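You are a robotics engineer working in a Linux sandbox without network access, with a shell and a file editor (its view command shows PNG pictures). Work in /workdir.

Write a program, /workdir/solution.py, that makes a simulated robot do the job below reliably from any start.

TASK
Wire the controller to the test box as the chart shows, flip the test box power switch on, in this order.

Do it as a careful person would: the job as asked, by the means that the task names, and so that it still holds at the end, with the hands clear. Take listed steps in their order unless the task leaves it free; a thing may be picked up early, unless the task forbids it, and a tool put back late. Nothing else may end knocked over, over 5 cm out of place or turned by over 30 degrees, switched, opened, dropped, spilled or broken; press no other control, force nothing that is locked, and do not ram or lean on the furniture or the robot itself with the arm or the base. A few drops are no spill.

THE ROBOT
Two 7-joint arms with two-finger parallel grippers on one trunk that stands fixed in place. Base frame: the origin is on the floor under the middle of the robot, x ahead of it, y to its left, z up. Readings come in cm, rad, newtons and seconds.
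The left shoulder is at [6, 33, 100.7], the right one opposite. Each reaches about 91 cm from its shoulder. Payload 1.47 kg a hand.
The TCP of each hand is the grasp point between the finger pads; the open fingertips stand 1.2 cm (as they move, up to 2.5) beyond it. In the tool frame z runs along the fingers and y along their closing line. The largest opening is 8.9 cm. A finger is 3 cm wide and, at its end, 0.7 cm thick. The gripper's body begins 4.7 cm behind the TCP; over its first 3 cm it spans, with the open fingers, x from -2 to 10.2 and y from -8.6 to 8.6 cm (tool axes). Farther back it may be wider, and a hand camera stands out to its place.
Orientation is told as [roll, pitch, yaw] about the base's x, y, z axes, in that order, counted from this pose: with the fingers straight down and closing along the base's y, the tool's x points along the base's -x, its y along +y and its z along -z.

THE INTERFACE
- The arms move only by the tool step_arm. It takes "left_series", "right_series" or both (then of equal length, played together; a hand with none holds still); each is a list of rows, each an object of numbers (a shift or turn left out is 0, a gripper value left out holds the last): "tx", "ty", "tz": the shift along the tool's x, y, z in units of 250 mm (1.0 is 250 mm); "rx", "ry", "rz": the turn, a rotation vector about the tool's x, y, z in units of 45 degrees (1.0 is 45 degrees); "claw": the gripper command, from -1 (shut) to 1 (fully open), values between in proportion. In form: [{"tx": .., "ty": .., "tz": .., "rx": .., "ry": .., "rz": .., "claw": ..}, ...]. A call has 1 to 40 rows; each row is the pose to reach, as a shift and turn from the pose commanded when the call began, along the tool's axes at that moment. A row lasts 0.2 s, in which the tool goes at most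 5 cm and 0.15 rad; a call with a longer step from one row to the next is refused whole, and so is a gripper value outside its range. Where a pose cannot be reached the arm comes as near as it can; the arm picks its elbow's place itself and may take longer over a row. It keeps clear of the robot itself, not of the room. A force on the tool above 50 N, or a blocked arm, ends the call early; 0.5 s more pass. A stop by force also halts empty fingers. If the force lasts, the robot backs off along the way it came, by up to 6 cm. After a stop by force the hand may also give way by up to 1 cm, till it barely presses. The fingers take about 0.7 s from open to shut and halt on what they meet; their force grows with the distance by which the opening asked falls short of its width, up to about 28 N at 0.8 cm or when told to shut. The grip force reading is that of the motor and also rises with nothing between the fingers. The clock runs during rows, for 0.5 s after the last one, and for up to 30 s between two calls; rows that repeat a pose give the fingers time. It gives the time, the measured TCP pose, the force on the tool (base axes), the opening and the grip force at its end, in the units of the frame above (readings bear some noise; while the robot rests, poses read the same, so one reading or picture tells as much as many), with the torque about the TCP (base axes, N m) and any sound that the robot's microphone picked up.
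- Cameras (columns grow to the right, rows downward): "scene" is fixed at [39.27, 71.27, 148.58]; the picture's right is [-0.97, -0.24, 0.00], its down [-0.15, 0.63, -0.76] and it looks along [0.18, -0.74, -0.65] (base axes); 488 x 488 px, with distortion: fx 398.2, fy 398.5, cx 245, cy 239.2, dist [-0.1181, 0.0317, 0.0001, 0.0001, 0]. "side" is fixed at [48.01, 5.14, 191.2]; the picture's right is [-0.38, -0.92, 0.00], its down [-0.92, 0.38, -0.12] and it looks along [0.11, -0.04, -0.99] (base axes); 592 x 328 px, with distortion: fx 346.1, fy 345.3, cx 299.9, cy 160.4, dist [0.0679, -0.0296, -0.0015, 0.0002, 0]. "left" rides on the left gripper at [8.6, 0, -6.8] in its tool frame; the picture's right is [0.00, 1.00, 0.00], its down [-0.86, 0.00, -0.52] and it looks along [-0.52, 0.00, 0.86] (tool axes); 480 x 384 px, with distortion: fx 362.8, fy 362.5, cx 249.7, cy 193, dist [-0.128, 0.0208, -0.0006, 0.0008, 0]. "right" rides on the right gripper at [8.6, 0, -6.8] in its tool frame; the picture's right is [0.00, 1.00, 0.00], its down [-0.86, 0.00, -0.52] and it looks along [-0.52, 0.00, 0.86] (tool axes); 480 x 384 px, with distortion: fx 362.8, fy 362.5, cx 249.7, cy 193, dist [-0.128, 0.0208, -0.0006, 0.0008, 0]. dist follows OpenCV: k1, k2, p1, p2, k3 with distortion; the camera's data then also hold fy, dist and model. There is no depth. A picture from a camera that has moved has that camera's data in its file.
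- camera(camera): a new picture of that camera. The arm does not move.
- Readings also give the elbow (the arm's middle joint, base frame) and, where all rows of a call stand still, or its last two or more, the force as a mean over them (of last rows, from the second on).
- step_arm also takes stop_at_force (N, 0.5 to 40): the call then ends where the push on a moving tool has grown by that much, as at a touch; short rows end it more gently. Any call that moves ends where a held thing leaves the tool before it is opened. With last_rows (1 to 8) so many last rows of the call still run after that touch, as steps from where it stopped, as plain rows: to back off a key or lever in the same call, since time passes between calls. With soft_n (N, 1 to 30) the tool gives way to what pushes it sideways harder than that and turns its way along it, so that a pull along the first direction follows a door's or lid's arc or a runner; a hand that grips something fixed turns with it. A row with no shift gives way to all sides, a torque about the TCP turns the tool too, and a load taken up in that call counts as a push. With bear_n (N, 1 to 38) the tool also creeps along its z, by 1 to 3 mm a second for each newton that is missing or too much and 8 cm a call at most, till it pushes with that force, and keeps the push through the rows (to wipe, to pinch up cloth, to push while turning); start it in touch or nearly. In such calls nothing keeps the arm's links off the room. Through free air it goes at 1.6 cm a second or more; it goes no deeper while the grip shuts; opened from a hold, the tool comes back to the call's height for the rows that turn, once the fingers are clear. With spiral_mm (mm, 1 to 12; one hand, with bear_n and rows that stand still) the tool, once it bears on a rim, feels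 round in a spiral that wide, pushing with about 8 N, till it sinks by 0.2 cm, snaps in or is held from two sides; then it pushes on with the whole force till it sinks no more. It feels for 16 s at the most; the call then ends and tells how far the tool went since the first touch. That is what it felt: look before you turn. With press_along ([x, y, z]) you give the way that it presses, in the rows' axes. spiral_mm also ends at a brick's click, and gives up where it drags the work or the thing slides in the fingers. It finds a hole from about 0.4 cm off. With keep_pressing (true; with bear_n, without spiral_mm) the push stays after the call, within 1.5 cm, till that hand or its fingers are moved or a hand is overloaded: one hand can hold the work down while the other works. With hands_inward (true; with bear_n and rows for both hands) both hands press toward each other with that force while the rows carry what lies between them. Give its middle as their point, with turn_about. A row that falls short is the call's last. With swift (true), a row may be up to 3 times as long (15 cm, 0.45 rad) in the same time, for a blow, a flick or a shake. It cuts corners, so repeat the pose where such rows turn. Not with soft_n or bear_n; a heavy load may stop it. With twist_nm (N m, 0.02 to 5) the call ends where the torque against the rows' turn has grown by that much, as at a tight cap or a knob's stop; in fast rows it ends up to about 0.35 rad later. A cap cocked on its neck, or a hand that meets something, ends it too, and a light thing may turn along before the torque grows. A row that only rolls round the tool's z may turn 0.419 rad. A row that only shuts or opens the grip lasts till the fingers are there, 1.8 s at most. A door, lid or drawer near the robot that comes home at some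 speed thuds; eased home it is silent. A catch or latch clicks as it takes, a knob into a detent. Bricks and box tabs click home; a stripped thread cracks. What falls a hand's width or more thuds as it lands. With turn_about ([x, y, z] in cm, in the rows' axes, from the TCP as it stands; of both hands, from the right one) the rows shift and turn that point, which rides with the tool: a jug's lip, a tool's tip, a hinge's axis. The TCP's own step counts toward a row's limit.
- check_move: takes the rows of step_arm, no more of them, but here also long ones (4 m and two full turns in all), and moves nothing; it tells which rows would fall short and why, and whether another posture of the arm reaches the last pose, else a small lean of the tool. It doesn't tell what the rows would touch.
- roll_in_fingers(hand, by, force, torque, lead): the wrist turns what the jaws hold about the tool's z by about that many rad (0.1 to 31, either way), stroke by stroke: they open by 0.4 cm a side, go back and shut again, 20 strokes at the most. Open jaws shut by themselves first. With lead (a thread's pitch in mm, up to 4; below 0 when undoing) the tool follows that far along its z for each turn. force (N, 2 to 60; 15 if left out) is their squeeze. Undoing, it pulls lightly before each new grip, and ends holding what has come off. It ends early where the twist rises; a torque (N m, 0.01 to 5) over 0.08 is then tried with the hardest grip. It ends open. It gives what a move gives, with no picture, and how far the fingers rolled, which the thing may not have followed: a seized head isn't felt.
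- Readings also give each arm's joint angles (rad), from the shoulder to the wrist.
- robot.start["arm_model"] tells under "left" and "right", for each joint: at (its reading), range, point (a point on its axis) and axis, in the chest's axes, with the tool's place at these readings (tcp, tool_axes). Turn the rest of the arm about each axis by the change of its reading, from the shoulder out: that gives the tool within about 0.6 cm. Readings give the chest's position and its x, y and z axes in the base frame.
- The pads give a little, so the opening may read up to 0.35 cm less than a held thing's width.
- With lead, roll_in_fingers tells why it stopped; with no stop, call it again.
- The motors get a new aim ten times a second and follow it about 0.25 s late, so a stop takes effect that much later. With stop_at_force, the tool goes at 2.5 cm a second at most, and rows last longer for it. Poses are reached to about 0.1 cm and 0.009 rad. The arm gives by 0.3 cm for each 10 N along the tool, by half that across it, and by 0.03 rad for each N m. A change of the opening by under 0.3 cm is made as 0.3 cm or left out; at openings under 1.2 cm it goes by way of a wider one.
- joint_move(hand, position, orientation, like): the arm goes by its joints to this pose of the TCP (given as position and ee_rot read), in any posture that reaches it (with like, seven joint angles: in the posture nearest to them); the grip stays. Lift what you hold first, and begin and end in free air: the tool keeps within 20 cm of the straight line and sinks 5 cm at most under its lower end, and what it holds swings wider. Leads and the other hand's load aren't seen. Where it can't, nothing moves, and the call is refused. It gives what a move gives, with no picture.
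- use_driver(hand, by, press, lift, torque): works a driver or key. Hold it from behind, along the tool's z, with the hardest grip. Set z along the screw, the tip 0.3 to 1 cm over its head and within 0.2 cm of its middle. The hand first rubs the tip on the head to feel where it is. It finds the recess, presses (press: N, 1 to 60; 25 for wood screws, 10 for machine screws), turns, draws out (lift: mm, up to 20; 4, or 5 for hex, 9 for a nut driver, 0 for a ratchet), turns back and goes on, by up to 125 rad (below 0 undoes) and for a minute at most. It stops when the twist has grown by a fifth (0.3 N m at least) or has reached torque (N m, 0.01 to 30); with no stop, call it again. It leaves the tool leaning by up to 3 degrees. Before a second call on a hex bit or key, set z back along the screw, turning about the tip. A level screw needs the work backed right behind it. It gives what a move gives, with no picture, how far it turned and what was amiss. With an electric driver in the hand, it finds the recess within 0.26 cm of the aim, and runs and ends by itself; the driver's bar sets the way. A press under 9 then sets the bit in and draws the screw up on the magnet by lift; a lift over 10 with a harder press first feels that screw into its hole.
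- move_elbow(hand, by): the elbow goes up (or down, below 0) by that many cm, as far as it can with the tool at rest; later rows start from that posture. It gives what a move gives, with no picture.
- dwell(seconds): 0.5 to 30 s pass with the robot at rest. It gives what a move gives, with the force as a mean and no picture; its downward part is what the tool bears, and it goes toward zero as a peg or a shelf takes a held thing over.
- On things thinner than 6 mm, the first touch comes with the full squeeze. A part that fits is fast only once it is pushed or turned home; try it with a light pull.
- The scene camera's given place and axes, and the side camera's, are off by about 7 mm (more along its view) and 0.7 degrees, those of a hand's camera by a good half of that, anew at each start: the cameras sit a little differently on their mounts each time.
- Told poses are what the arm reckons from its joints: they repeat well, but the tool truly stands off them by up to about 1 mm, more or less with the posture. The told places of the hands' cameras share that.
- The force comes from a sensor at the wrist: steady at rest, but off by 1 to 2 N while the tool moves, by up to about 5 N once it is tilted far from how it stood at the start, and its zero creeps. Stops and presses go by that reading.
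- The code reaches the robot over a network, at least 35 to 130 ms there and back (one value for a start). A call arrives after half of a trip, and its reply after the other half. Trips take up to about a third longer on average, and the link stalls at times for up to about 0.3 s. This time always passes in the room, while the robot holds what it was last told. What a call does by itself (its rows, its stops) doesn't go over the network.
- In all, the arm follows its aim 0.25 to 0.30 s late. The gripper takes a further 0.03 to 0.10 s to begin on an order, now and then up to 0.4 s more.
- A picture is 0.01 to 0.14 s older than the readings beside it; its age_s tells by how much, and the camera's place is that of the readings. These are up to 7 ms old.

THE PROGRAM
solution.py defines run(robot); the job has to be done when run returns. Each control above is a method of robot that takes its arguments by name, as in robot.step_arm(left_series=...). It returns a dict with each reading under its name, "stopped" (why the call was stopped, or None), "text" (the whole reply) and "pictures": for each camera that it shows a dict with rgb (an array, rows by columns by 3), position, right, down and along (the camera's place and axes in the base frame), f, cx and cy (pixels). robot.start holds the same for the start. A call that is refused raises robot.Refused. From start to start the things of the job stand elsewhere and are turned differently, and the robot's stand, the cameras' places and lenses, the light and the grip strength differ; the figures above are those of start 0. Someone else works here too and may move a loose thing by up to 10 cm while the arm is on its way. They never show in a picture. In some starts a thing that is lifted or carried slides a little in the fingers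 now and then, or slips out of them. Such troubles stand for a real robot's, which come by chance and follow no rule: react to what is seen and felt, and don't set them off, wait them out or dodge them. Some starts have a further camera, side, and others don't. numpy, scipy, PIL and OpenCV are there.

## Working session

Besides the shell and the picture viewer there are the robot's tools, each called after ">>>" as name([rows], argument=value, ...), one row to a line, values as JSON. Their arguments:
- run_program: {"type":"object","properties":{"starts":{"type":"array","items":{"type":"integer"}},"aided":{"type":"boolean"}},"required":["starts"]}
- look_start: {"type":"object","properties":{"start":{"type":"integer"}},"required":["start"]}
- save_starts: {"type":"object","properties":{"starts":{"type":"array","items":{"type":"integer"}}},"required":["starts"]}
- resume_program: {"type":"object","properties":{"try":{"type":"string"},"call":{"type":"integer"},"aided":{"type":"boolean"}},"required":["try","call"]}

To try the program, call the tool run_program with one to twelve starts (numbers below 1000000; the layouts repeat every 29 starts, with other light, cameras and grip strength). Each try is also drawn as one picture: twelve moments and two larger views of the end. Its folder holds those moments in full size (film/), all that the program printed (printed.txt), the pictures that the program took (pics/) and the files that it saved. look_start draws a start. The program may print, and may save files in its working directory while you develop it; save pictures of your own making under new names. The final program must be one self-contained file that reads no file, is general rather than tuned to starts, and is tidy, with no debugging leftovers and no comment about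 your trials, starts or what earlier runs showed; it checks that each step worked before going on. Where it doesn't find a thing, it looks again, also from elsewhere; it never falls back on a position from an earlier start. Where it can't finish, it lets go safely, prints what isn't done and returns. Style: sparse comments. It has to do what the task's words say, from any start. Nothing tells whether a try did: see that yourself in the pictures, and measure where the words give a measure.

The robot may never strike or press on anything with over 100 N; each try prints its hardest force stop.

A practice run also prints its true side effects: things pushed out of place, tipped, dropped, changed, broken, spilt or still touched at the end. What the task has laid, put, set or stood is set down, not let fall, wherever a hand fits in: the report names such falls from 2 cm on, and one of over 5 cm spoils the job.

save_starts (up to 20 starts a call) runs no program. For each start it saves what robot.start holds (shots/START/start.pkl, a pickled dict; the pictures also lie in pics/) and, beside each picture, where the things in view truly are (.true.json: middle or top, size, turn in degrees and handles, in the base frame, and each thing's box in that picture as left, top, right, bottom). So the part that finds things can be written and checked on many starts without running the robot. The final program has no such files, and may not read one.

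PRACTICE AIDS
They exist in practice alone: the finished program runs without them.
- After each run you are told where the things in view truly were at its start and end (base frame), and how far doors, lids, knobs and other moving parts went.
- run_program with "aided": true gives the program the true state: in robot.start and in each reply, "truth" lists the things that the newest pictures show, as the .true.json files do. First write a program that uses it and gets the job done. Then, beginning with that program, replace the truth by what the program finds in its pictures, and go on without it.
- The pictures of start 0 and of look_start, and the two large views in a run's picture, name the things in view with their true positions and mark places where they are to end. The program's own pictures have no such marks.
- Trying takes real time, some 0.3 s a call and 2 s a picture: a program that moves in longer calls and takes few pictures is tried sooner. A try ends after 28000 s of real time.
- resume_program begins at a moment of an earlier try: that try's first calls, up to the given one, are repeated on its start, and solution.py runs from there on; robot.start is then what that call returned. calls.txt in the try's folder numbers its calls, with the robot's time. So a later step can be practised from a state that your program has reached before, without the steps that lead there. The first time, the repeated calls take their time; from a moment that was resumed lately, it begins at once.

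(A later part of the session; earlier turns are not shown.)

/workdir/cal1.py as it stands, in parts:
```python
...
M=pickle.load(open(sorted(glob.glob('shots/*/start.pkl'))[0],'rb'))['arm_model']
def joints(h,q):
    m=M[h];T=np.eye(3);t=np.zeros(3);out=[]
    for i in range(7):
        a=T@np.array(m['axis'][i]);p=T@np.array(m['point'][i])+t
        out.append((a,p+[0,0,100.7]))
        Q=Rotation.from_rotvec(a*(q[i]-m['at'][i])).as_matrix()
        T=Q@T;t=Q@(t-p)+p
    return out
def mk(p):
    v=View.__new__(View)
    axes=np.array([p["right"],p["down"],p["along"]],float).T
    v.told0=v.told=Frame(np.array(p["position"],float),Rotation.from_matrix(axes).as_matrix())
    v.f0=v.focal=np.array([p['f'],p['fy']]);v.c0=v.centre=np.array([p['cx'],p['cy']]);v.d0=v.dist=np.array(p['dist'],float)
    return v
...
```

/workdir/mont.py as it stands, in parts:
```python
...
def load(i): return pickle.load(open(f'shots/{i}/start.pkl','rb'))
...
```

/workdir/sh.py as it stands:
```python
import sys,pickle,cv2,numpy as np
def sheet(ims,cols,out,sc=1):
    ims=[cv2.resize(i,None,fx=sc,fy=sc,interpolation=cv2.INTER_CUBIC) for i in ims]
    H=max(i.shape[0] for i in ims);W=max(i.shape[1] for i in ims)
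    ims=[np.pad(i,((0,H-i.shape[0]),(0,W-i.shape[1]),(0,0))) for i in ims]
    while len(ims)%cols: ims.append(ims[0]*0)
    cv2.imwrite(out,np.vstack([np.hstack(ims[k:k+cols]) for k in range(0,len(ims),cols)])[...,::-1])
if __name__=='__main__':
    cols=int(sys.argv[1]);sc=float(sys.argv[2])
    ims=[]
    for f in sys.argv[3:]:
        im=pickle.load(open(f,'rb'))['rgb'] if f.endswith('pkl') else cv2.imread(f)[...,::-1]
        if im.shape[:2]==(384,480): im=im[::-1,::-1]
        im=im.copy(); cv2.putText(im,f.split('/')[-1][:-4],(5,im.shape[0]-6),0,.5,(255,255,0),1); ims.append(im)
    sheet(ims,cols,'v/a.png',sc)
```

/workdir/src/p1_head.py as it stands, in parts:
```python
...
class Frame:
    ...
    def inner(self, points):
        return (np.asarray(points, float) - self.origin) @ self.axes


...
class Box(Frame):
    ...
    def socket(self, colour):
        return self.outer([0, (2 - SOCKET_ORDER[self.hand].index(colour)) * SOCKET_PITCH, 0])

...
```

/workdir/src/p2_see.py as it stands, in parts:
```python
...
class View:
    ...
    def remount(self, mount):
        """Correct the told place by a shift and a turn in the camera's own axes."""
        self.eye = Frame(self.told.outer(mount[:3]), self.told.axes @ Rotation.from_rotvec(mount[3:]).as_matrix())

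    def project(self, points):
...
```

```bash
cd /workdir && L=runs/023_start88/log.txt; grep -E "PLUG survey right (red|black)|== chosen right|== result right|== unplug" $L | head -24 | cut -c1-120; python3 sh.py 3 0.9 $(ls runs/023_start88/x_*right_survey.pkl | head -1) runs/023_start88/x_07[0-3]*
```

```text
  PLUG survey right black [ 57.06 -33.86] -86 0.98 err [ 0.08 -0.11  0.05] (-177.0, 90)
== chosen right yellow []
== result right yellow plug True
  PLUG survey right black [ 57.05 -33.9 ] -87 0.95 err [ 0.07 -0.15  0.05] (-177.0, 90)
== chosen right green ['green']
== result right green shift-pinch False
  PLUG survey right black [ 57.01 -33.92] -87 0.91 err [ 0.03 -0.17  0.05] (-177.0, 90)
== chosen right blue []
== result right blue plug True
  PLUG survey right black [ 57.04 -33.91] -86 0.89 err [ 0.07 -0.16  0.05] (-176.0, 90)
== chosen right black []
== result right black plug True
== chosen right green []
== result right green plug True
  PLUG survey right red [ 63.1  -24.73] -71 1.08 err [ 0.01 -0.07  0.05] (-161.0, 90)
== chosen right red ['red']
== unplug right black
== result right red None False
  PLUG survey right black [ 55.32 -33.37] -32 0.88 err [ 0.01 -0.15  0.05] (-123.0, 90)
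== chosen right black []
== result right black plug True
  PLUG survey right red [ 63.14 -24.78] -71 1.07 err [ 0.06 -0.11  0.05] (-161.0, 90)
== chosen right red ['red']
== unplug right black
```

View /workdir/v/a.png

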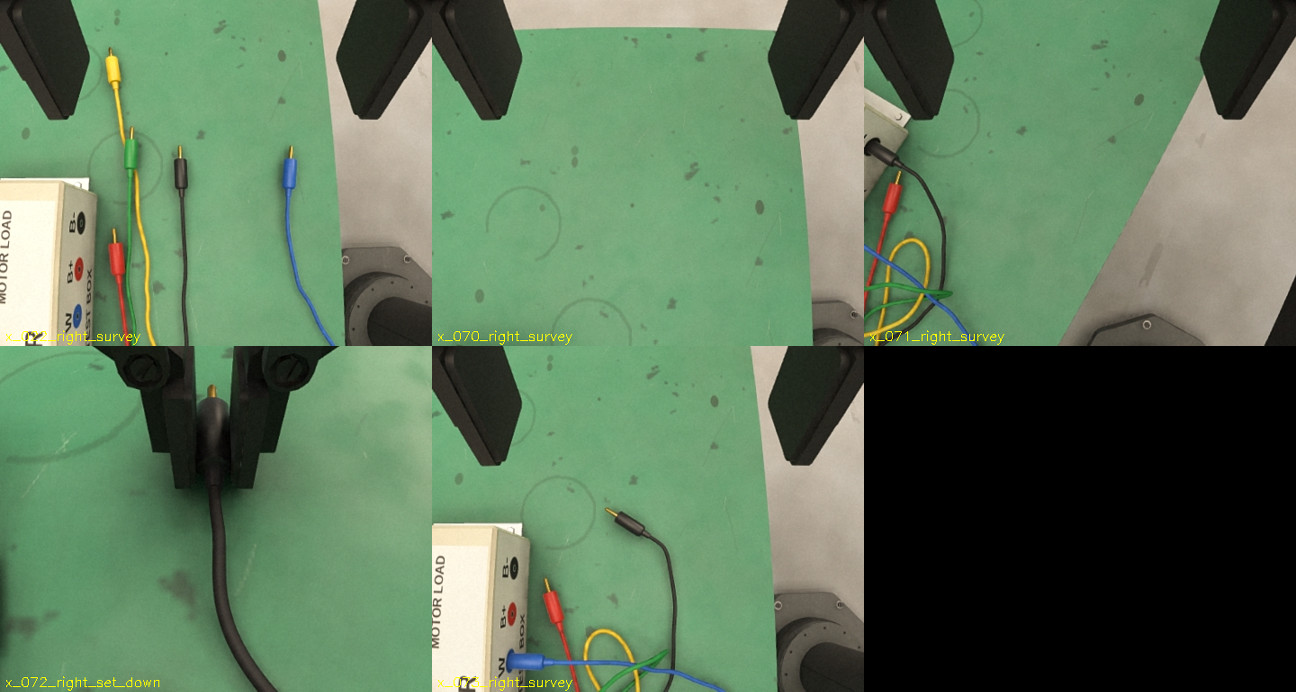

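```bash
cd /workdir && cat > cal4.py <<'E'
from cal1 import *
RB=pickle.load(open('cal_b.pkl','rb'))
WORK={'pick':[-1.33,0.83,1.35,2.37,-1.15,0.96,-0.75],'insert':[-0.62,1.14,1.32,1.7,-1.2,1.26,-2.16],'switch':[-2.06,-0.62,2.12,1.62,.56,1.22,-.83]}
def tcp(h,q):
    m=M[h];p=np.array(m['tcp'])
    for i in range(6,-1,-1):
        p=Rotation.from_rotvec(np.array(m['axis'][i])*(q[i]-m['at'][i])).as_matrix()@(p-m['point'][i])+m['point'][i]
    return p+[0,0,100.7]
def run(r,views,jo=.003,sig=.15):
    h=r['h'];vs=[(mk(w['pic']),w['rings'],np.array(joints(h,w['q']))) for w in views]
    sp=np.r_[.35,.35,.45,.008,.008,.008,[jo]*7]
    def res(x):
        b=Box(h,x[13:16],x[16]);E=[]
        for v,rings,J in vs:
            t=J[:,0]*x[6:13,None]
            v.told=Frame(v.told0.origin+np.cross(t,v.told0.origin-J[:,1]).sum(0),Rotation.from_rotvec(t.sum(0)).as_matrix()@v.told0.axes);v.remount(x[:6])
            if rings: E.append((v.project([b.socket(c) for c in rings])-np.array(list(rings.values()))).ravel())
        return np.r_[np.concatenate(E)/sig,x[:13]/sp]
    f=least_squares(res,np.r_[r['mount'],np.zeros(7),r['box'][0],r['box'][1]],x_scale=np.r_[sp,1,1,1,1])
    C=np.linalg.inv(f.jac.T@f.jac)*4
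    out=[]
    for k,q in WORK.items():
        J=np.array(joints(h,q));p=tcp(h,q)
        def g(x): return Box(h,x[13:16],x[16]).inner(p+np.cross(J[:,0]*x[6:13,None],p-J[:,1]).sum(0))-(p-r['true'])
        G=np.array([(g(f.x+1e-5*e)-g(f.x))/1e-5 for e in np.eye(17)]).T
        out.append(f"{k} {g(f.x)}±{np.sqrt(np.diag(G@C@G.T)).max():.2f}")
    return 'rms %.2f'%(f.fun[:-13].std()*sig),*out
for s,h in (('84','right'),('66','right'),('37','left'),('73','left')):
    a=[r for r in R if r['d'].endswith('start'+s) and r['h']==h][-1];b=[r for r in RB if r['d'].endswith('start'+s) and r['h']==h][0]
    print(s,h)
    for name,v in (('out7',b['views']),('in7',a['views']),('out7+in1',b['views']+a['views'][:1]),('out7+in3',b['views']+a['views'][:3]),('all',a['views']+b['views'])):
        print('  %-9s'%name,*run(b,v))
E
python3 cal4.py
```

```text
84 right
  out7      rms 0.08 pick [ 0.11 -0.02  0.23]±0.07 insert [0.13 0.   0.42]±0.05 switch [-0.05 -0.08 -0.34]±0.10
  in7       rms 0.12 pick [ 0.04 -0.01  0.17]±0.08 insert [ 0.14 -0.03  0.38]±0.08 switch [-0.07 -0.09 -0.45]±0.06
  out7+in1  rms 0.08 pick [0.11 0.   0.23]±0.05 insert [0.14 0.   0.4 ]±0.03 switch [-0.05 -0.08 -0.35]±0.04
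  out7+in3  rms 0.08 pick [ 0.1  -0.02  0.24]±0.04 insert [ 0.13 -0.01  0.43]±0.02 switch [-0.06 -0.1  -0.38]±0.02
  all       rms 0.13 pick [0.09 0.02 0.25]±0.03 insert [0.15 0.01 0.44]±0.02 switch [-0.04 -0.09 -0.36]±0.02
66 right
  out7      rms 0.14 pick [0.22 0.03 0.07]±0.05 insert [ 0.07  0.06 -0.02]±0.05 switch [-0.01  0.21  0.18]±0.08
  in7       rms 0.20 pick [0.12 0.23 0.22]±0.06 insert [0.13 0.17 0.21]±0.04 switch [0.1  0.12 0.15]±0.05
  out7+in1  rms 0.15 pick [0.21 0.01 0.08]±0.05 insert [0.06 0.05 0.03]±0.03 switch [-0.05  0.22  0.12]±0.03
  out7+in3  rms 0.19 pick [0.17 0.04 0.07]±0.04 insert [0.05 0.05 0.  ]±0.02 switch [-0.03  0.19  0.17]±0.02
  all       rms 0.34 pick [0.17 0.08 0.11]±0.03 insert [0.07 0.09 0.06]±0.02 switch [0.01 0.18 0.18]±0.02
37 left
  out7      rms 0.06 pick [0.19 0.14 0.13]±0.07 insert [0.14 0.07 0.15]±0.06 switch [ 0.01 -0.14  0.13]±0.12
  in7       rms 0.08 pick [ 0.26 -0.05  0.3 ]±0.10 insert [ 0.21 -0.04  0.26]±0.07 switch [ 0.13 -0.16  0.35]±0.16
  out7+in1  rms 0.08 pick [0.21 0.05 0.11]±0.06 insert [0.16 0.02 0.07]±0.03 switch [ 0.06 -0.16  0.23]±0.05
  out7+in3  rms 0.09 pick [0.2  0.07 0.12]±0.05 insert [0.16 0.03 0.1 ]±0.02 switch [ 0.04 -0.14  0.18]±0.04
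  all       rms 0.13 pick [0.21 0.04 0.14]±0.04 insert [0.17 0.01 0.11]±0.02 switch [ 0.07 -0.16  0.22]±0.02
73 left
  out7      rms 0.12 pick [-0.11  0.05  0.13]±0.07 insert [-0.08  0.07  0.17]±0.05 switch [-0.11  0.14  0.01]±0.09
  in7       rms 0.09 pick [-0.11  0.11  0.03]±0.10 insert [-0.1   0.11  0.04]±0.09 switch [-0.11  0.14 -0.  ]±0.08
  out7+in1  rms 0.12 pick [-0.1   0.04  0.13]±0.05 insert [-0.08  0.06  0.14]±0.03 switch [-0.08  0.15  0.07]±0.04
  out7+in3  rms 0.13 pick [-0.12  0.04  0.14]±0.04 insert [-0.08  0.07  0.17]±0.02 switch [-0.09  0.17  0.03]±0.03
  all       rms 0.17 pick [-0.11  0.05  0.11]±0.03 insert [-0.09  0.07  0.14]±0.02 switch [-0.09  0.15  0.02]±0.02
```

```bash
cd /workdir && ls && cat src/p1_head.py && cat src/p2_see.py
```

```text
__pycache__
a1.py
build.py
cal.pkl
cal0.py
cal1.py
cal2.py
cal3.py
cal4.py
cal_b.pkl
cands.pkl
chk.py
cstat.py
e1.py
e2.py
e3.py
e4.py
e5.py
e6.py
ev.py
geo.py
kin.py
kin2.py
kin3.py
lib0.py
log.txt
m2.py
mont.py
only_cal.py
pics
resume.py
resume_log.py
runs
sh.py
shots
solution.py
solution_dev_014.py
src
src_020
start0
summ.py
t1.py
tc.py
th.py
th2.py
th3.py
th4.py
tmp
to.py
to2.py
ts.py
tv1.py
tv2.py
tv3.py
v
"""Wire the controller to the test box, like to like, then turn the test box on.

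The left hand serves the controller and the right hand the test box.
Lengths are in cm and angles in degrees.
"""
import itertools
from collections import Counter
from contextlib import suppress
from dataclasses import dataclass
from functools import cache

import cv2
import numpy as np
from scipy import ndimage
from scipy.optimize import least_squares, minimize
from scipy.spatial.transform import Rotation

COLOURS = ("red", "black", "yellow", "green", "blue")
SIDE = {"left": 1, "right": -1}
OTHER = {"left": "right", "right": "left"}
UP = np.array([0.0, 0.0, 1.0])
FINGERS_DOWN = np.diag([-1.0, 1.0, -1.0])

# Boxes, in their own frames: origin at the middle socket, x into the box, z up.
BOX_NAME = {"left": "controller", "right": "test box"}
SOCKET_ORDER = {"left": COLOURS, "right": ("yellow", "green", "blue", "red", "black")}
SOCKET_PITCH = 4.2
SOCKET_HEIGHT = 4.5
RING_RADIUS = 1.07
BOX_FAR_CORNER = {"left": (9.0, 11.6, 4.0), "right": (11.0, 12.0, 4.5)}
KNOB_TOP = np.array([5.5, 4.0, 6.9])

# Plugs, along their axis from the middle of the body.
PIN_TIP, BODY_HALF, TAIL_END = 3.05, 1.55, -2.5
PIN_RADIUS, BODY_RADIUS, TAIL_RADIUS = 0.2, 0.65, 0.28
LEAD_SPAN = 55.0

# The hand, in tool axes.
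FULL_OPENING = 8.88
FINGER_REACH, SHUT_REACH = 2.5, 2.42
CAMERA = np.array([8.6, 0.0, -6.8])
CAMERA_AXIS = np.array([-0.52, 0.0, 0.86])
UPRIGHT_REACH = 69.5
GIVE_PER_NEWTON = 0.03
ELBOW_OUT = [-1.3, 0.8, 1.75, 1.9, -0.8, 1.5]


class GiveUp(Exception):
    pass


def unit(v):
    v = np.asarray(v, float)
    return v / np.linalg.norm(v, axis=-1, keepdims=True)


def grid(*ranges):
    return np.stack(np.meshgrid(*ranges, indexing="ij"), -1).reshape(-1, len(ranges))


def ramp(x, low, high):
    return np.clip((x - low) / (high - low), 0, 1)


def direction(yaw):
    return np.array([np.cos(np.radians(yaw)), np.sin(np.radians(yaw)), 0.0])


def heading(v):
    return np.degrees(np.arctan2(v[1], v[0]))


def wrapped(angle, near=0.0):
    return near + (angle - near + 180) % 360 - 180


def turned(axis, angle):
    return Rotation.from_rotvec(unit(axis) * np.radians(angle)).as_matrix()


def attitude(yaw, lean=0.0, roll=0.0):
    """Tool axes; a positive lean swings the fingers away from the camera's side."""
    return Rotation.from_euler("xyz", [roll, -lean, yaw], degrees=True).as_matrix() @ FINGERS_DOWN


def angles_of(axes, near):
    roll, pitch, yaw = Rotation.from_matrix(axes @ FINGERS_DOWN).as_euler("xyz", degrees=True)
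    return wrapped(yaw, near), -pitch, roll


class Frame:
    def __init__(self, origin, axes):
        self.origin, self.axes = origin, axes

    def outer(self, local):
        return self.origin + np.asarray(local, float) @ self.axes.T

    def inner(self, points):
        return (np.asarray(points, float) - self.origin) @ self.axes


class Pose(Frame):
    def __init__(self, origin, angles):
        super().__init__(np.array(origin, float), attitude(*angles))
        self.angles = np.array(angles, float)

    @staticmethod
    def placing(local, point, angles):
        """The pose with these angles that puts a point of the tool at a point of the room."""
        return Pose(point - attitude(*angles) @ np.asarray(local, float), angles)

    def shifted(self, by):
        return Pose(self.origin + by, self.angles)


class Box(Frame):
    def __init__(self, hand, middle, yaw):
        super().__init__(np.array(middle, float), turned(UP, yaw))
        self.hand, self.yaw = hand, yaw
        self.inward = self.axes[:, 0]
        self.bench = self.origin[2] - SOCKET_HEIGHT
        depth, half, top = BOX_FAR_CORNER[hand]
        self.low, self.high = np.array([0, -half, -SOCKET_HEIGHT]), np.array([depth, half, top])

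    def socket(self, colour):
        return self.outer([0, (2 - SOCKET_ORDER[self.hand].index(colour)) * SOCKET_PITCH, 0])

    def seated(self, colour, gap=0.0):
        return Plug(colour, self.socket(colour) - (BODY_HALF + gap) * self.inward, self.inward)

    def lane_distance(self, colour, points):
        """Distance from a seated plug, the stiff start of its lead and the space beneath them."""
        x, y, z = np.moveaxis((points - self.socket(colour)) @ self.axes, -1, 0)
        beyond = np.maximum(-x - 6.0, 0)
        radius = np.where(x > -2 * BODY_HALF - 0.3, BODY_RADIUS, TAIL_RADIUS)
        return np.linalg.norm([beyond, y, np.maximum(z, 0)], axis=0) - radius

    def corners(self):
        return self.outer(grid(*zip(self.low, self.high)))

    def distance(self, points):
        excess = np.abs(self.inner(points) - (self.low + self.high) / 2) - (self.high - self.low) / 2
        return np.linalg.norm(np.maximum(excess, 0), axis=-1) + np.minimum(excess.max(-1), 0)


@dataclass
class Plug:
    colour: str
    middle: np.ndarray
    axis: np.ndarray
    score: float = 0.0

    def at(self, along):
        return self.middle + np.multiply.outer(along, self.axis)

    def within(self, frame):
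        return Plug(self.colour, frame.inner(self.middle), self.axis @ frame.axes)

    def tipping(self):
        """For a held plug, the tool's lean in radians at which it lies level."""
        return np.arctan2(self.axis[2], -self.axis[0])

    def distance(self, points):
        along = np.clip((points - self.middle) @ self.axis, -BODY_HALF, BODY_HALF)
        return np.linalg.norm(points - self.at(along), axis=-1) - BODY_RADIUS


def finger_reach(opening):
    return FINGER_REACH - 1.3 * (max(opening - 1.5, 0) / 7.4) ** 2


def finger_corners(opening, sign):
    tip, inner = finger_reach(opening), opening / 2
    profile = [(inner, tip), (inner + 0.7, tip), (inner + 1.4, tip - 1.15),
               (inner + 1.8, tip - 4.4), (inner, tip - 4.4)]
    return np.array([(x, sign * y, z) for x in (-1.5, 1.5) for y, z in profile])


@cache
def gripper_points(opening):
    """Points on the outside of the fingers, links, housing and camera, in tool axes."""
    tip, inner = finger_reach(opening), opening / 2
    outlines = [(1.5, [(inner, tip), (inner + 0.7, tip), (inner + 1.4, tip - 1.15), (inner + 1.8, tip - 4.4)]),
                (0.8, [(inner + 1.8, tip - 3.6), (inner + 5.2, tip - 6.5), (inner + 4.8, tip - 8.0)])]
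    parts = []
    for half, line in outlines:
        line = np.concatenate([np.linspace(a, b, 5) for a, b in zip(line, line[1:])])
        parts += [np.c_[np.full(len(line), x), sign * line[:, 0], line[:, 1]]
                  for x in np.linspace(-half, half, 5) for sign in (-1, 1)]
    parts.append(grid([-2.4, 0, 2.4], np.linspace(-5.3, 5.3, 7), [-4.7, -6, -7.5]))
    parts.append(grid([-5.8, -4.5], [-2.5, 0, 2.5], [-8.2]))
    parts.append(grid([7, 8.6, 10.3], [-1.6, 1.6], [-4.7, -6.5]))
    return np.concatenate(parts)


def colour_maps(rgb):
    """How much each pixel looks like each material, judged against the bench's green."""
    smooth = cv2.GaussianBlur(rgb.astype(np.float32), (0, 0), 0.8)
    log = np.log(smooth + 8)
    warm, cool = log[..., 0] - log[..., 1], log[..., 2] - log[..., 1]
    bench = (warm < -0.15) & (warm + cool < -0.4) & (smooth[..., 1] > 45)
    log = log - np.median(log[bench] if bench.sum() > 500 else log.reshape(-1, 3), axis=0)
    warm, cool, light = log[..., 0] - log[..., 1], log[..., 2] - log[..., 1], log[..., 1]
    maps = {"red": ramp(warm + 0.5 * np.minimum(cool, 0), 0.6, 1.05) * ramp(cool, -0.45, -0.2),
            "yellow": ramp(-cool, 0.15, 0.55) * ramp(warm, 0.1, 0.35),
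            "blue": ramp(cool - 0.45 * np.maximum(warm, 0), 0.2, 0.55),
            "green": ramp(-(warm + cool) / 2, 0.07, 0.24) * ramp(-warm, -0.05, 0.08),
            "brass": ramp(warm - cool, 0.3, 0.8) * ramp(warm, 0.1, 0.35) * ramp(-cool, -0.05, 0.2)}
    grey = ramp(warm + cool, 0.2, 0.42) * (1 - np.max([maps[c] for c in maps], axis=0))
    maps["black"] = grey * ramp(-light, 0.3, 0.62)
    maps["pale"] = ramp(warm + cool, 0.35, 0.5) * (grey - maps["black"])
    maps["bench"] = np.float32(bench) * (1 - np.max([maps[c] for c in maps], axis=0))
    maps["whiteness"] = smooth.min(-1)
    return maps


class View:
    def __init__(self, picture, mount):
        axes = np.array([picture["right"], picture["down"], picture["along"]], float).T
        self.told = Frame(np.array(picture["position"], float), Rotation.from_matrix(axes).as_matrix())
        self.focal = np.array([picture["f"], picture.get("fy", picture["f"])])
        self.centre = np.array([picture["cx"], picture["cy"]])
        self.dist = np.array(picture.get("dist", np.zeros(5)), float)
        self.maps = colour_maps(picture["rgb"])
        self.seen = np.ones(picture["rgb"].shape[:2], np.float32)
        self.remount(mount)

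    def remount(self, mount):
        """Correct the told place by a shift and a turn in the camera's own axes."""
        self.eye = Frame(self.told.outer(mount[:3]), self.told.axes @ Rotation.from_rotvec(mount[3:]).as_matrix())

    def project(self, points):
        local = self.eye.inner(points)
        x, y = (np.clip(local[..., i] / np.maximum(local[..., 2], 0.1), -1.1, 1.1) for i in (0, 1))
        k1, k2, p1, p2, k3 = self.dist
        r = x * x + y * y
        gain = 1 + r * (k1 + r * (k2 + r * k3))
        return np.stack([x * gain + 2 * p1 * x * y + p2 * (r + 2 * x * x),
                         y * gain + 2 * p2 * x * y + p1 * (r + 2 * y * y)], -1) * self.focal + self.centre

    def on_level(self, pixels, height):
        flat = (np.reshape(pixels, (-1, 1, 2)) - self.centre) / self.focal
        flat = cv2.undistortPoints(flat, np.eye(3), self.dist).reshape(-1, 2)
        rays = np.c_[flat, np.ones(len(flat))] @ self.eye.axes.T
        return self.eye.origin + rays * (height - self.eye.origin[2]) / np.minimum(rays[:, 2:], -1e-3)

    def sample(self, image, points):
        pixels = self.project(points)
        image = self.maps[image] if isinstance(image, str) else image
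        return ndimage.map_coordinates(image, [pixels[..., 1], pixels[..., 0]], order=1)

    def keep(self, mask):
        self.seen = self.seen * mask
        for name in COLOURS + ("brass", "pale", "bench"):
            self.maps[name] = self.maps[name] * mask

    def hide(self, points, margin=3):
        """Blank out whatever lies within the outline of these points."""
        hull = cv2.convexHull(np.round(self.project(points)).astype(np.int32))
        mask = cv2.fillConvexPoly(np.ones_like(self.seen), hull, 0)
        self.keep(cv2.polylines(mask, [hull], True, 0, 2 * margin + 1))

    def keep_to_bench(self):
        patches = cv2.findNonZero(cv2.erode(np.uint8(self.maps["bench"] > 0.6), np.ones((5, 5), np.uint8)))
        if patches is not None:
            self.keep(cv2.fillConvexPoly(np.zeros_like(self.seen), cv2.convexHull(patches), 1))

    def others(self, colour):
        return np.max([self.maps[c] for c in COLOURS if c != colour], axis=0)


def ring_candidates(view, colour):
    labels, count = ndimage.label(view.maps[colour] > 0.5)
    found = []
    for index, window in enumerate(ndimage.find_objects(labels), 1):
        window = tuple(slice(max(s.start - 5, 0), s.stop + 5) for s in window)
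        blob = ndimage.binary_fill_holes(labels[window] == index)
        rim = ndimage.binary_dilation(blob, iterations=4) & ~ndimage.binary_dilation(blob, iterations=2)
        if 20 < blob.sum() < 3000 and rim.any() and view.maps["pale"][window][rim].mean() > 0.45:
            row, column = ndimage.center_of_mass(blob)
            found.append((column + window[1].start, row + window[0].start))
    return np.reshape(found, (-1, 2))


def find_box(view, hand):
    """The best level row of rings in this box's colour order, or None."""
    rings = [ring_candidates(view, colour) for colour in SOCKET_ORDER[hand]]
    eye, best = view.eye.origin, None
    for i, j in ((0, 4), (0, 3), (1, 4)):
        for pair in itertools.product(rings[i], rings[j]):
            a, b = view.on_level(np.array(pair), eye[2] - 1) - eye
            scale = (j - i) * SOCKET_PITCH / max(np.linalg.norm(a - b), 1e-6)
            box = Box(hand, eye + scale * (a + (b - a) * (2 - i) / (j - i)), heading(a - b) - 90)
            pixels = view.project([box.socket(colour) for colour in SOCKET_ORDER[hand]])
            slack = 0.13 * np.linalg.norm(pixels[1] - pixels[2])
            hits = sum(len(r) > 0 and np.linalg.norm(r - p, axis=1).min() < slack for r, p in zip(rings, pixels))
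            near = np.linalg.norm(box.origin[:2])
            if hits >= 4 and near < 90 and box.inner(eye)[0] < 0 and (best is None or (-hits, near) < best[0]):
                best = (-hits, near), box


def measure_rings(view, box, search):
    """The pixel at the middle of each socket ring that is in full view."""
    step = 0.05
    offsets = np.arange(-28, 29) * step
    radius = np.hypot(*np.meshgrid(offsets, offsets))
    inside = ramp(0.14 - np.abs(radius - RING_RADIUS + 0.14), 0, 0.07)
    outside = ramp(0.14 - np.abs(radius - RING_RADIUS - 0.14), 0, 0.07)
    inside, outside = (np.float32(k / k.sum()) for k in (inside, outside))
    span = np.arange(-28 - int(search / step), 29 + int(search / step)) * step
    patch = grid([0], span, span).reshape(len(span), len(span), 3) @ box.axes.T
    found = {}
    for colour in SOCKET_ORDER[box.hand]:
        points = box.socket(colour) + patch

        def response(image, kernel):
            return cv2.matchTemplate(view.sample(image, points), kernel, cv2.TM_CCORR)

        likeness = response(colour, inside) + response("pale", outside)
        contrast = response("whiteness", outside - inside) * (likeness > likeness.max() - 0.35)
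        i, j = np.unravel_index(contrast.argmax(), contrast.shape)
        if not (0 < i < len(contrast) - 1 and 0 < j < len(contrast) - 1):
            continue
        if response(colour, inside)[i, j] < 0.45 or response(view.seen, outside)[i, j] < 0.999:
            continue
        fine = [0.5 * (a - c) / (a - 2 * b + c) for a, b, c in (contrast[i - 1:i + 2, j], contrast[i, j - 1:j + 2])]
        found[colour] = view.project(points[i + 28, j + 28] + box.axes[:, 1:] @ fine * step)
    return found


def adjust(sightings, box, mount):
    """Fit the box's place and the camera's mounting error to all rings seen so far."""
    spread = np.array([0.35, 0.35, 0.45, 0.008, 0.008, 0.008])

    def residuals(x):
        trial, errors = Box(box.hand, x[6:9], x[9]), [x[:6] / spread]
        for view, rings in sightings:
            view.remount(x[:6])
            errors += [(view.project(trial.socket(c)) - pixel) / 0.7 for c, pixel in rings.items()]
        return np.concatenate(errors)

    fit = least_squares(residuals, np.r_[mount, box.origin, box.yaw], loss="soft_l1", f_scale=2.0,
                        x_scale=np.r_[spread, 1, 1, 1, 1])
    return Box(box.hand, fit.x[6:9], fit.x[9]), fit.x[:6]


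class Outline:
    """Pairs of points just inside and just outside a plug's outline, as seen from a camera."""

    def __init__(self, flanks=True, front=True):
        arc = np.radians(np.linspace(-70, 70, 8) if flanks else np.linspace(-50, 50, 7))
        rows = [(-BODY_HALF + 0.04, BODY_RADIUS, np.pi - a, 0, 1.3) for a in arc if abs(a) > 0.5]
        for side in (-np.pi / 2, np.pi / 2):
            rows += [(s, TAIL_RADIUS, side, 0, 1.0) for s in (TAIL_END + 0.1, TAIL_END + 0.4)]
            if flanks:
                rows += [(s, BODY_RADIUS, side, 0, 1.0) for s in np.linspace(-1.3, 1.3 if front else 0, 8)]
            if front:
                rows += [(PIN_TIP - s, PIN_RADIUS, side, 1, 1.0) for s in (0.2, 0.4, 0.6)]
        if front:
            rows += [(PIN_TIP - 0.15, PIN_RADIUS, a, 1, 2.0) for a in (-0.4, 0, 0.4)]
            rows += [(BODY_HALF - 0.08, BODY_RADIUS, a, 0, 1.3) for a in arc if abs(a) > 0.4]
        self.along, self.radius, self.angle, pin, weight = np.array(rows).T
        self.pin, self.weight = pin > 0, weight / weight.sum()

    def pairs(self, view, middle, axis, pixels):
        middle, axis = middle[..., None, :], axis[..., None, :]
        centres = middle + self.along[:, None] * axis
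        sight = centres - view.eye.origin
        gap = pixels * np.linalg.norm(sight, axis=-1, keepdims=True) / view.focal[0]
        sight = unit(sight)
        across = unit(np.cross(axis, sight))
        ahead = np.cross(sight, across)
        oblique = np.abs(np.sum(axis * sight, -1, keepdims=True))
        sin, cos = np.sin(self.angle)[:, None], np.cos(self.angle)[:, None]
        edge = centres + self.radius[:, None] * (sin * across + cos * oblique * ahead)
        normal = unit(sin * (oblique + 0.05) * across + cos * ahead)
        return edge - normal * np.minimum(gap, 0.8 * self.radius[:, None]), edge + normal * gap

    def contrast(self, view, colour, middle, axis, pixels=1.5):
        inner, outer = self.pairs(view, middle, axis, pixels)
        total = 0.0
        for name, part in ((colour, ~self.pin), ("brass", self.pin)):
            step = view.sample(name, inner[..., part, :]) - view.sample(name, outer[..., part, :])
            total = total + step @ self.weight[part]
        return total


LYING, HELD, SEATED = Outline(), Outline(flanks=False), Outline(front=False)


def polish(cost, start, steps):
    simplex = np.vstack([start, start + np.diag(steps)])
    return minimize(cost, start, method="Nelder-Mead",
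                    options={"initial_simplex": simplex, "xatol": 5e-3, "fatol": 1e-4, "maxfev": 250}).x


def plug_likeness(view, colour, middle, axis):
    """A plug has a sharp outline, is wider than both its ends, and has a lead at one end only."""
    aside = np.cross(UP, axis)

    def strip(name, start, stop, half):
        spots = grid(np.linspace(start, stop, 3), np.linspace(-half, half, 9))
        points = middle[..., None, :] + spots[:, :1] * axis[..., None, :] + spots[:, 1:] * aside[..., None, :]
        return view.sample(name, points).reshape(*points.shape[:-2], 3, 9).mean(-2)

    def width(start, stop):
        return 1.8 * strip(colour, start, stop, 0.8).mean(-1)

    body = np.minimum(width(-1.1, -0.3), width(0.3, 1.1))
    shoulders = body - np.maximum(width(2.2, 2.9), width(-2.4, -3.2))
    lead = strip(colour, -3.7, -4.5, 0.7).max(-1) - strip(colour, 3.8, 4.6, 0.7).max(-1)
    pin = strip("brass", 2.2, 2.8, 0.3).max(-1)
    shape = 0.6 * LYING.contrast(view, colour, middle, axis, 2.0) + 0.25 * ramp(body, 0.5, 1.2)
    return (shape + 0.12 * pin + 0.15 * lead) * (0.3 + 0.7 * ramp(shoulders, 0.05, 0.45))


def find_plugs(view, colour, bench, around, radius):
    """Plugs of one colour that lie on the bench near a point, the clearest first."""
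    step, height = 0.12, bench + BODY_RADIUS
    span = np.arange(-radius, radius, step)
    points = grid(around[0] + span, around[1] + span, [height]).reshape(len(span), len(span), 3)
    thick = cv2.GaussianBlur(view.sample(colour, points), (0, 0), 0.42 / step)
    thick[thick < ndimage.maximum_filter(thick, int(2.5 / step))] = 0
    trials = grid(np.linspace(-1.2, 1.2, 9), [-0.15, 0.15], np.radians(np.arange(0, 360, 8)))
    axes = np.c_[np.cos(trials[:, 2]), np.sin(trials[:, 2]), np.zeros(len(trials))]
    shifts = trials[:, :1] * axes + trials[:, 1:2] * np.cross(UP, axes)

    def placed(x):
        return np.array([x[0], x[1], height]), np.array([np.cos(x[2]), np.sin(x[2]), 0])

    plugs = []
    for _ in range(8):
        peak = np.unravel_index(thick.argmax(), thick.shape)
        if thick[peak] < 0.42:
            break
        thick[np.linalg.norm(points - points[peak], axis=-1) < 1.5] = 0
        scores = plug_likeness(view, colour, points[peak] + shifts, axes)
        if scores.max() < 0.3:
            continue
        x = np.r_[(points[peak] + shifts[scores.argmax()])[:2], trials[scores.argmax(), 2]]
        for pixels in (2.5, 1.3):
            x = polish(lambda x: -LYING.contrast(view, colour, *placed(x), pixels), x, [0.12, 0.12, 0.06])
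        plugs.append(Plug(colour, *placed(x), float(plug_likeness(view, colour, *placed(x)))))
    kept = []
    for plug in sorted(plugs, key=lambda p: -p.score):
        if plug.score > 0.42 and all(np.linalg.norm(plug.middle - p.middle) > 3 for p in kept):
            kept.append(plug)
    return kept


def find_held(view, tool, expected):
    """Where a plug sits between the fingers, in tool axes; it can slide and tip only in their plane."""
    rest = np.r_[expected.middle[0], 0, expected.middle[2], expected.tipping(), 0]

    def placed(x):
        return x[..., :3], np.stack([-np.cos(x[..., 3]), x[..., 4], np.sin(x[..., 3])], -1)

    def merit(x, pixels):
        middle, axis = placed(x)
        change = ((x - rest) / [0.2, 0.2, 0.1, 0.12, 0.02]) ** 2
        doubt = 0.02 * change[..., [1, 4]].sum(-1) + 0.08 * np.log1p(change[..., [0, 2, 3]].sum(-1))
        return HELD.contrast(view, expected.colour, tool.outer(middle), axis @ tool.axes.T, pixels) - doubt

    x = rest + grid(np.arange(-1.6, 1.61, 0.1), [-0.08, 0.08], [-0.5, -0.25, 0, 0.2], np.arange(-8, 9) * 0.05, [0])
    x = x[merit(x, 4.0).argmax()]
    for pixels in (3.0, 1.5):
        x = polish(lambda x: -merit(x, pixels), x, [0.08, 0.05, 0.08, 0.03, 0.01])
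    return Plug(expected.colour, *placed(x), float(merit(x, 2.5)))


def find_seated(view, box, colour):
    """How clearly a plug shows in its socket, and how far it stands out of it."""
    trials = grid(np.arange(-0.4, 1.7, 0.05), [-0.15, -0.05, 0.05, 0.15], [-0.06, 0, 0.06])
    axes = unit(box.inward + trials[:, 2:] * box.axes[:, 1])
    middles = box.socket(colour) + trials[:, 1:2] * box.axes[:, 1] - (BODY_HALF + trials[:, :1]) * axes
    scores = SEATED.contrast(view, colour, middles, axes, 2.5)
    sheen = 0.2 if colour == "black" else 0  # the lit end of a black plug passes for grey
    return float(scores.max()), float(trials[scores > scores.max() - 0.02, 0].mean() + sheen)


def find_all_seated(view, box):
    """As find_seated for every colour, less the offset that the plugs of one picture share."""
    found = {colour: find_seated(view, box, colour) for colour in COLOURS}
    clear = [gap for score, gap in found.values() if score > 0.5]
    shared = min(np.median(clear), 0.5) if len(clear) > 2 else 0
    return {colour: (score, gap - shared) for colour, (score, gap) in found.items()}


def find_pointer(view, box):
    """The heading of the knob's white stripe in the box's frame, or None."""
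    trials = grid(np.arange(-90, 91, 2), np.arange(-0.3, 0.31, 0.06))
    along = np.array([direction(yaw) for yaw in trials[:, 0]])[:, None]
    across = np.cross(UP, along)
    stripe = KNOB_TOP + along * np.linspace(0.4, 1.3, 7)[:, None] + across * trials[:, 1, None, None]
    left, middle, right = (view.sample("red", box.outer(stripe + a * across)) for a in (-0.27, 0, 0.27))
    scores = (np.minimum(left, right) - middle).mean(-1)
    return float(trials[scores > scores.max() - 0.03, 0].mean()) if scores.max() > 0.35 else None
```

```bash
cd /workdir && cat src/p3_arm.py && cat src/dev.py && cat build.py
```

```text
class Arm:
    def __init__(self, robot, hand):
        self.robot, self.hand, self.side = robot, hand, SIDE[hand]
        self.middle_yaw = 135 * self.side
        self.shoulder = np.array(robot.start["chest position"]) + [6, 33 * self.side, 0]
        self.mount = np.zeros(6)
        self.height_error = 0.0
        self.held = None
        self.read(robot.start)
        self.aim = self.tool

    def read(self, reply):
        roll, pitch, yaw = np.degrees(reply[f"{self.hand}_ee_rot"])
        self.tool = Pose(reply[f"{self.hand}_position"], (wrapped(yaw, self.middle_yaw), -pitch, roll))
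        self.opening = reply[f"{self.hand}_opening"]
        self.joints = reply[f"{self.hand}_joint angles"]

    def play(self, rows, **options):
        reply = self.robot.step_arm(**{f"{self.hand}_series": rows}, **options)
        self.read(reply)
        #> log_call(self, reply, options)
        return reply

    def row(self, pose):
        shift = self.aim.inner(pose.origin) / 25
        turn = Rotation.from_matrix(self.aim.axes.T @ pose.axes).as_rotvec(degrees=True) / 45
        return dict(zip(("tx", "ty", "tz", "rx", "ry", "rz"), map(float, (*shift, *turn))))

    def path(self, goals, step, turn=7.0):
        poses = [self.aim]
        for goal in goals:
            start = poses[-1]
            shift, change = goal.origin - start.origin, goal.angles - start.angles
            count = int(max(np.linalg.norm(shift) / step, np.abs(change).sum() / turn)) + 1
            poses += [Pose(start.origin + shift * k / count, start.angles + change * k / count)
                      for k in range(1, count + 1)]
        return poses[1:]

    def move(self, *goals, step=3.5, turn=7.0, opening=None, **options):
        """Go through these poses; False if the hand was stopped or fell short."""
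        poses = self.path(goals, step, turn)
        claw = {} if opening is None else {"claw": self.claw(opening)}
        while poses:
            count = sum(abs(pose.angles[0] - self.aim.angles[0]) < 150 for pose in poses[:39])
            part, poses = poses[:count], poses[count:]
            end = part[-1]
            reply = self.play([{**self.row(pose), **claw} for pose in part + [end]], **options)
            miss, twist = self.tool.origin - end.origin, wrapped(self.tool.angles - end.angles)
            if reply["stopped"] or np.linalg.norm(miss) > 0.5 or np.abs(twist).max() > 4:
                #> log("   SHORT", miss, twist, str(reply["stopped"])[:100])
                self.aim = self.tool
                return False
            self.aim = Pose(end.origin + 0.3 * miss, end.angles + 0.3 * twist)
        return True

    def rise(self, height, **options):
        return self.move(self.aim.shifted(height * UP), step=1.5, **options)

    def turn_to(self, angles):
        self.move(Pose(self.aim.origin, angles))
        self.swing_elbow_out()

    def swing_elbow_out(self):
        """Take up the working posture; with the elbow in, the joints end short of the outer sockets."""
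        if self.joints[0] < -0.3 and self.joints[1] > 0.55:
            return
        yaw, lean, roll = self.aim.angles
        with suppress(self.robot.Refused):
            self.read(self.robot.joint_move(hand=self.hand, position=self.aim.origin.tolist(),
                                            orientation=np.radians([roll, -lean, wrapped(yaw)]).tolist(),
                                            like=ELBOW_OUT + [self.joints[6]]))
            #> log("   JOINT_MOVE", self.hand, self.tool.origin - self.aim.origin, self.tool.angles - self.aim.angles, self.joints)
            self.aim = self.tool

    def can_reach(self, pose):
        rows = [self.row(p) for p in self.path([pose], 15, 30)]
        reply = self.robot.check_move(**{f"{self.hand}_series": rows})
        #> log("check", pose.origin, pose.angles, reply["text"][:200])
        return "fall short" not in reply["text"]

    @staticmethod
    def claw(opening):
        return float(np.clip(2 * opening / FULL_OPENING - 1, -1, 1))

    def grip(self, opening):
        self.play([{"claw": self.claw(opening)}])

    def press(self, point, way, rows, **options):
        """Bear with a point of the tool along a direction, then ease off; whether something snapped."""
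        reply = self.play([{}] * rows, press_along=(way @ self.aim.axes).tolist(), turn_about=point.tolist(), **options)
        self.aim = self.tool
        if not reply["stopped"]:
            push = max(-way @ reply[f"{self.hand}_contact_force"], 0)
            self.play([self.row(self.aim.shifted(-GIVE_PER_NEWTON * push * way))] * 3)
            self.aim = self.tool
        return "snap" in str(reply.get("heard", ""))

    def look(self):
        reply = self.robot.camera(camera=self.hand)
        #> log_picture(self, reply)
        return View(reply["pictures"][self.hand], self.mount)

    def look_past_fingers(self):
        view = self.look()
        for sign in (-1, 1):
            view.hide(self.tool.outer(finger_corners(self.opening, sign)), 6)
        return view

    def look_at(self, target, distance, angles):
        yaw, lean, roll = angles
        pose = Pose.placing(CAMERA + distance * CAMERA_AXIS, target, (self.side * yaw, lean, self.side * roll))
        self.move(pose, opening=FULL_OPENING)
        return self.look_past_fingers()

    def stretch(self, point):
        """How far a point lies beyond what the hand reaches upright."""
        return np.linalg.norm((point - self.shoulder)[:2]) - UPRIGHT_REACH


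import pickle
np.set_printoptions(precision=2, suppress=True, linewidth=200)
LOG = open("log.txt", "w")
DEV = {"n": 0, "truth": None, "pv": None, "t": 0}
def log(*a): print(*a, file=LOG, flush=True)
def log_call(arm, reply, options):
    DEV["t"] = reply["t"]
    extra = [l[:110] for l in reply["text"].split("\n") if not l.startswith(("left_", "right_", "chest", "t:", "stops", "left joints", "right joints", "the left tool", "the right tool"))]
    log("     ", arm.hand[0], reply["t"], arm.tool.origin, arm.tool.angles.round(1), reply[arm.hand + "_contact_force"], arm.opening, "q", arm.joints, *extra)
def log_picture(arm, reply):
    import inspect
    DEV["n"] += 1
    names = [f.function for f in inspect.stack()[2:6] if not f.function.startswith("look")]
    p = dict(reply["pictures"][arm.hand]); p["state"] = {k: v for k, v in reply.items() if k not in ("pictures", "arm_model")}; p["mount"] = arm.mount; p["tool"] = (arm.tool.origin, arm.tool.angles); p["opening"] = arm.opening; p["held"] = arm.held and (arm.held.colour, arm.held.middle, arm.held.axis)
    pickle.dump(p, open(f"x_{DEV['n']:03d}_{arm.hand}_{names[0]}.pkl", "wb"))
    log("   pic", DEV["n"], names[0])
    DEV["truth"] = reply.get("truth")
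    for t in DEV["truth"] or []:
        if "pivot" in t: DEV["pv"] = np.array(t["pivot"])
def true_plug(colour, near):
    c = [t for t in DEV["truth"] or [] if t["name"] == colour + " plug"]
    return min(c, key=lambda t: np.linalg.norm(near - t["centre"])) if c else None
def log_box(arm, box, sightings):
    err = DEV["pv"] is not None and box.origin - (DEV["pv"] + [-5.5, 26 if arm.hand == "left" else -4, -4.5])
    res = [np.round(np.abs([v.project(box.socket(c)) - p for c, p in r.items()]).max(), 1) if r else None for v, r in sightings]
    log("BOX", arm.hand, box.origin, round(box.yaw, 2), "err", err, "mount", arm.mount[:3], np.degrees(arm.mount[3:]), [len(r) for _, r in sightings], *res)
def log_plugs(tag, arm, plugs):
    for p in plugs:
        t = true_plug(p.colour, p.middle)
        log("  PLUG", tag, arm.hand, p.colour, p.middle[:2], round(heading(p.axis)), round(p.score, 2), "err", t and p.at(0.35) - t["centre"], t and (t["yaw"], t["tilt"]))
def log_held(arm, seen):
    t = true_plug(seen.colour, arm.tool.origin)
    tip = lambda p: (p.at(PIN_TIP), round(np.degrees(np.arctan2(p.axis[2], -p.axis[0])), 1))
    log("  HELD", seen.colour, round(seen.score, 2), "was", *tip(arm.held), "seen", *tip(seen), "err", t and arm.tool.outer(seen.at(0.35)) - t["centre"],
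        "tilt", round(np.degrees(np.arcsin((arm.tool.axes @ seen.axis)[2])), 1), t and t["tilt"])
def log_aim(arm, box):
    t = true_plug(arm.held.colour, arm.tool.origin)
    log("  AIM tip", box.inner(arm.tool.outer(arm.held.at(PIN_TIP))) - box.inner(box.socket(arm.held.colour)), "true centre",
        t and DEV["pv"] is not None and t["centre"] - Box(arm.hand, DEV["pv"] + [-5.5, 26 if arm.hand == "left" else -4, -4.5], 0).socket(arm.held.colour), t and (t["yaw"], t["tilt"]))

_run = run
def run(robot):
    import traceback
    try: _run(robot)
    except Exception: log(traceback.format_exc()); print("CRASH", traceback.format_exc().splitlines()[-1])
import sys,re
s=''.join(open(f'src/{f}.py').read() for f in('p1_head','p2_see','p3_arm','p4_job'))
if sys.argv[1]=='dev':
    s=s.replace('#> ','')+open('src/dev.py').read()+''.join(open(f).read() for f in sys.argv[2:])
else: s=re.sub(r'(?m)^ *#> .*\n','',s)
open('solution.py','w').write(s)
```

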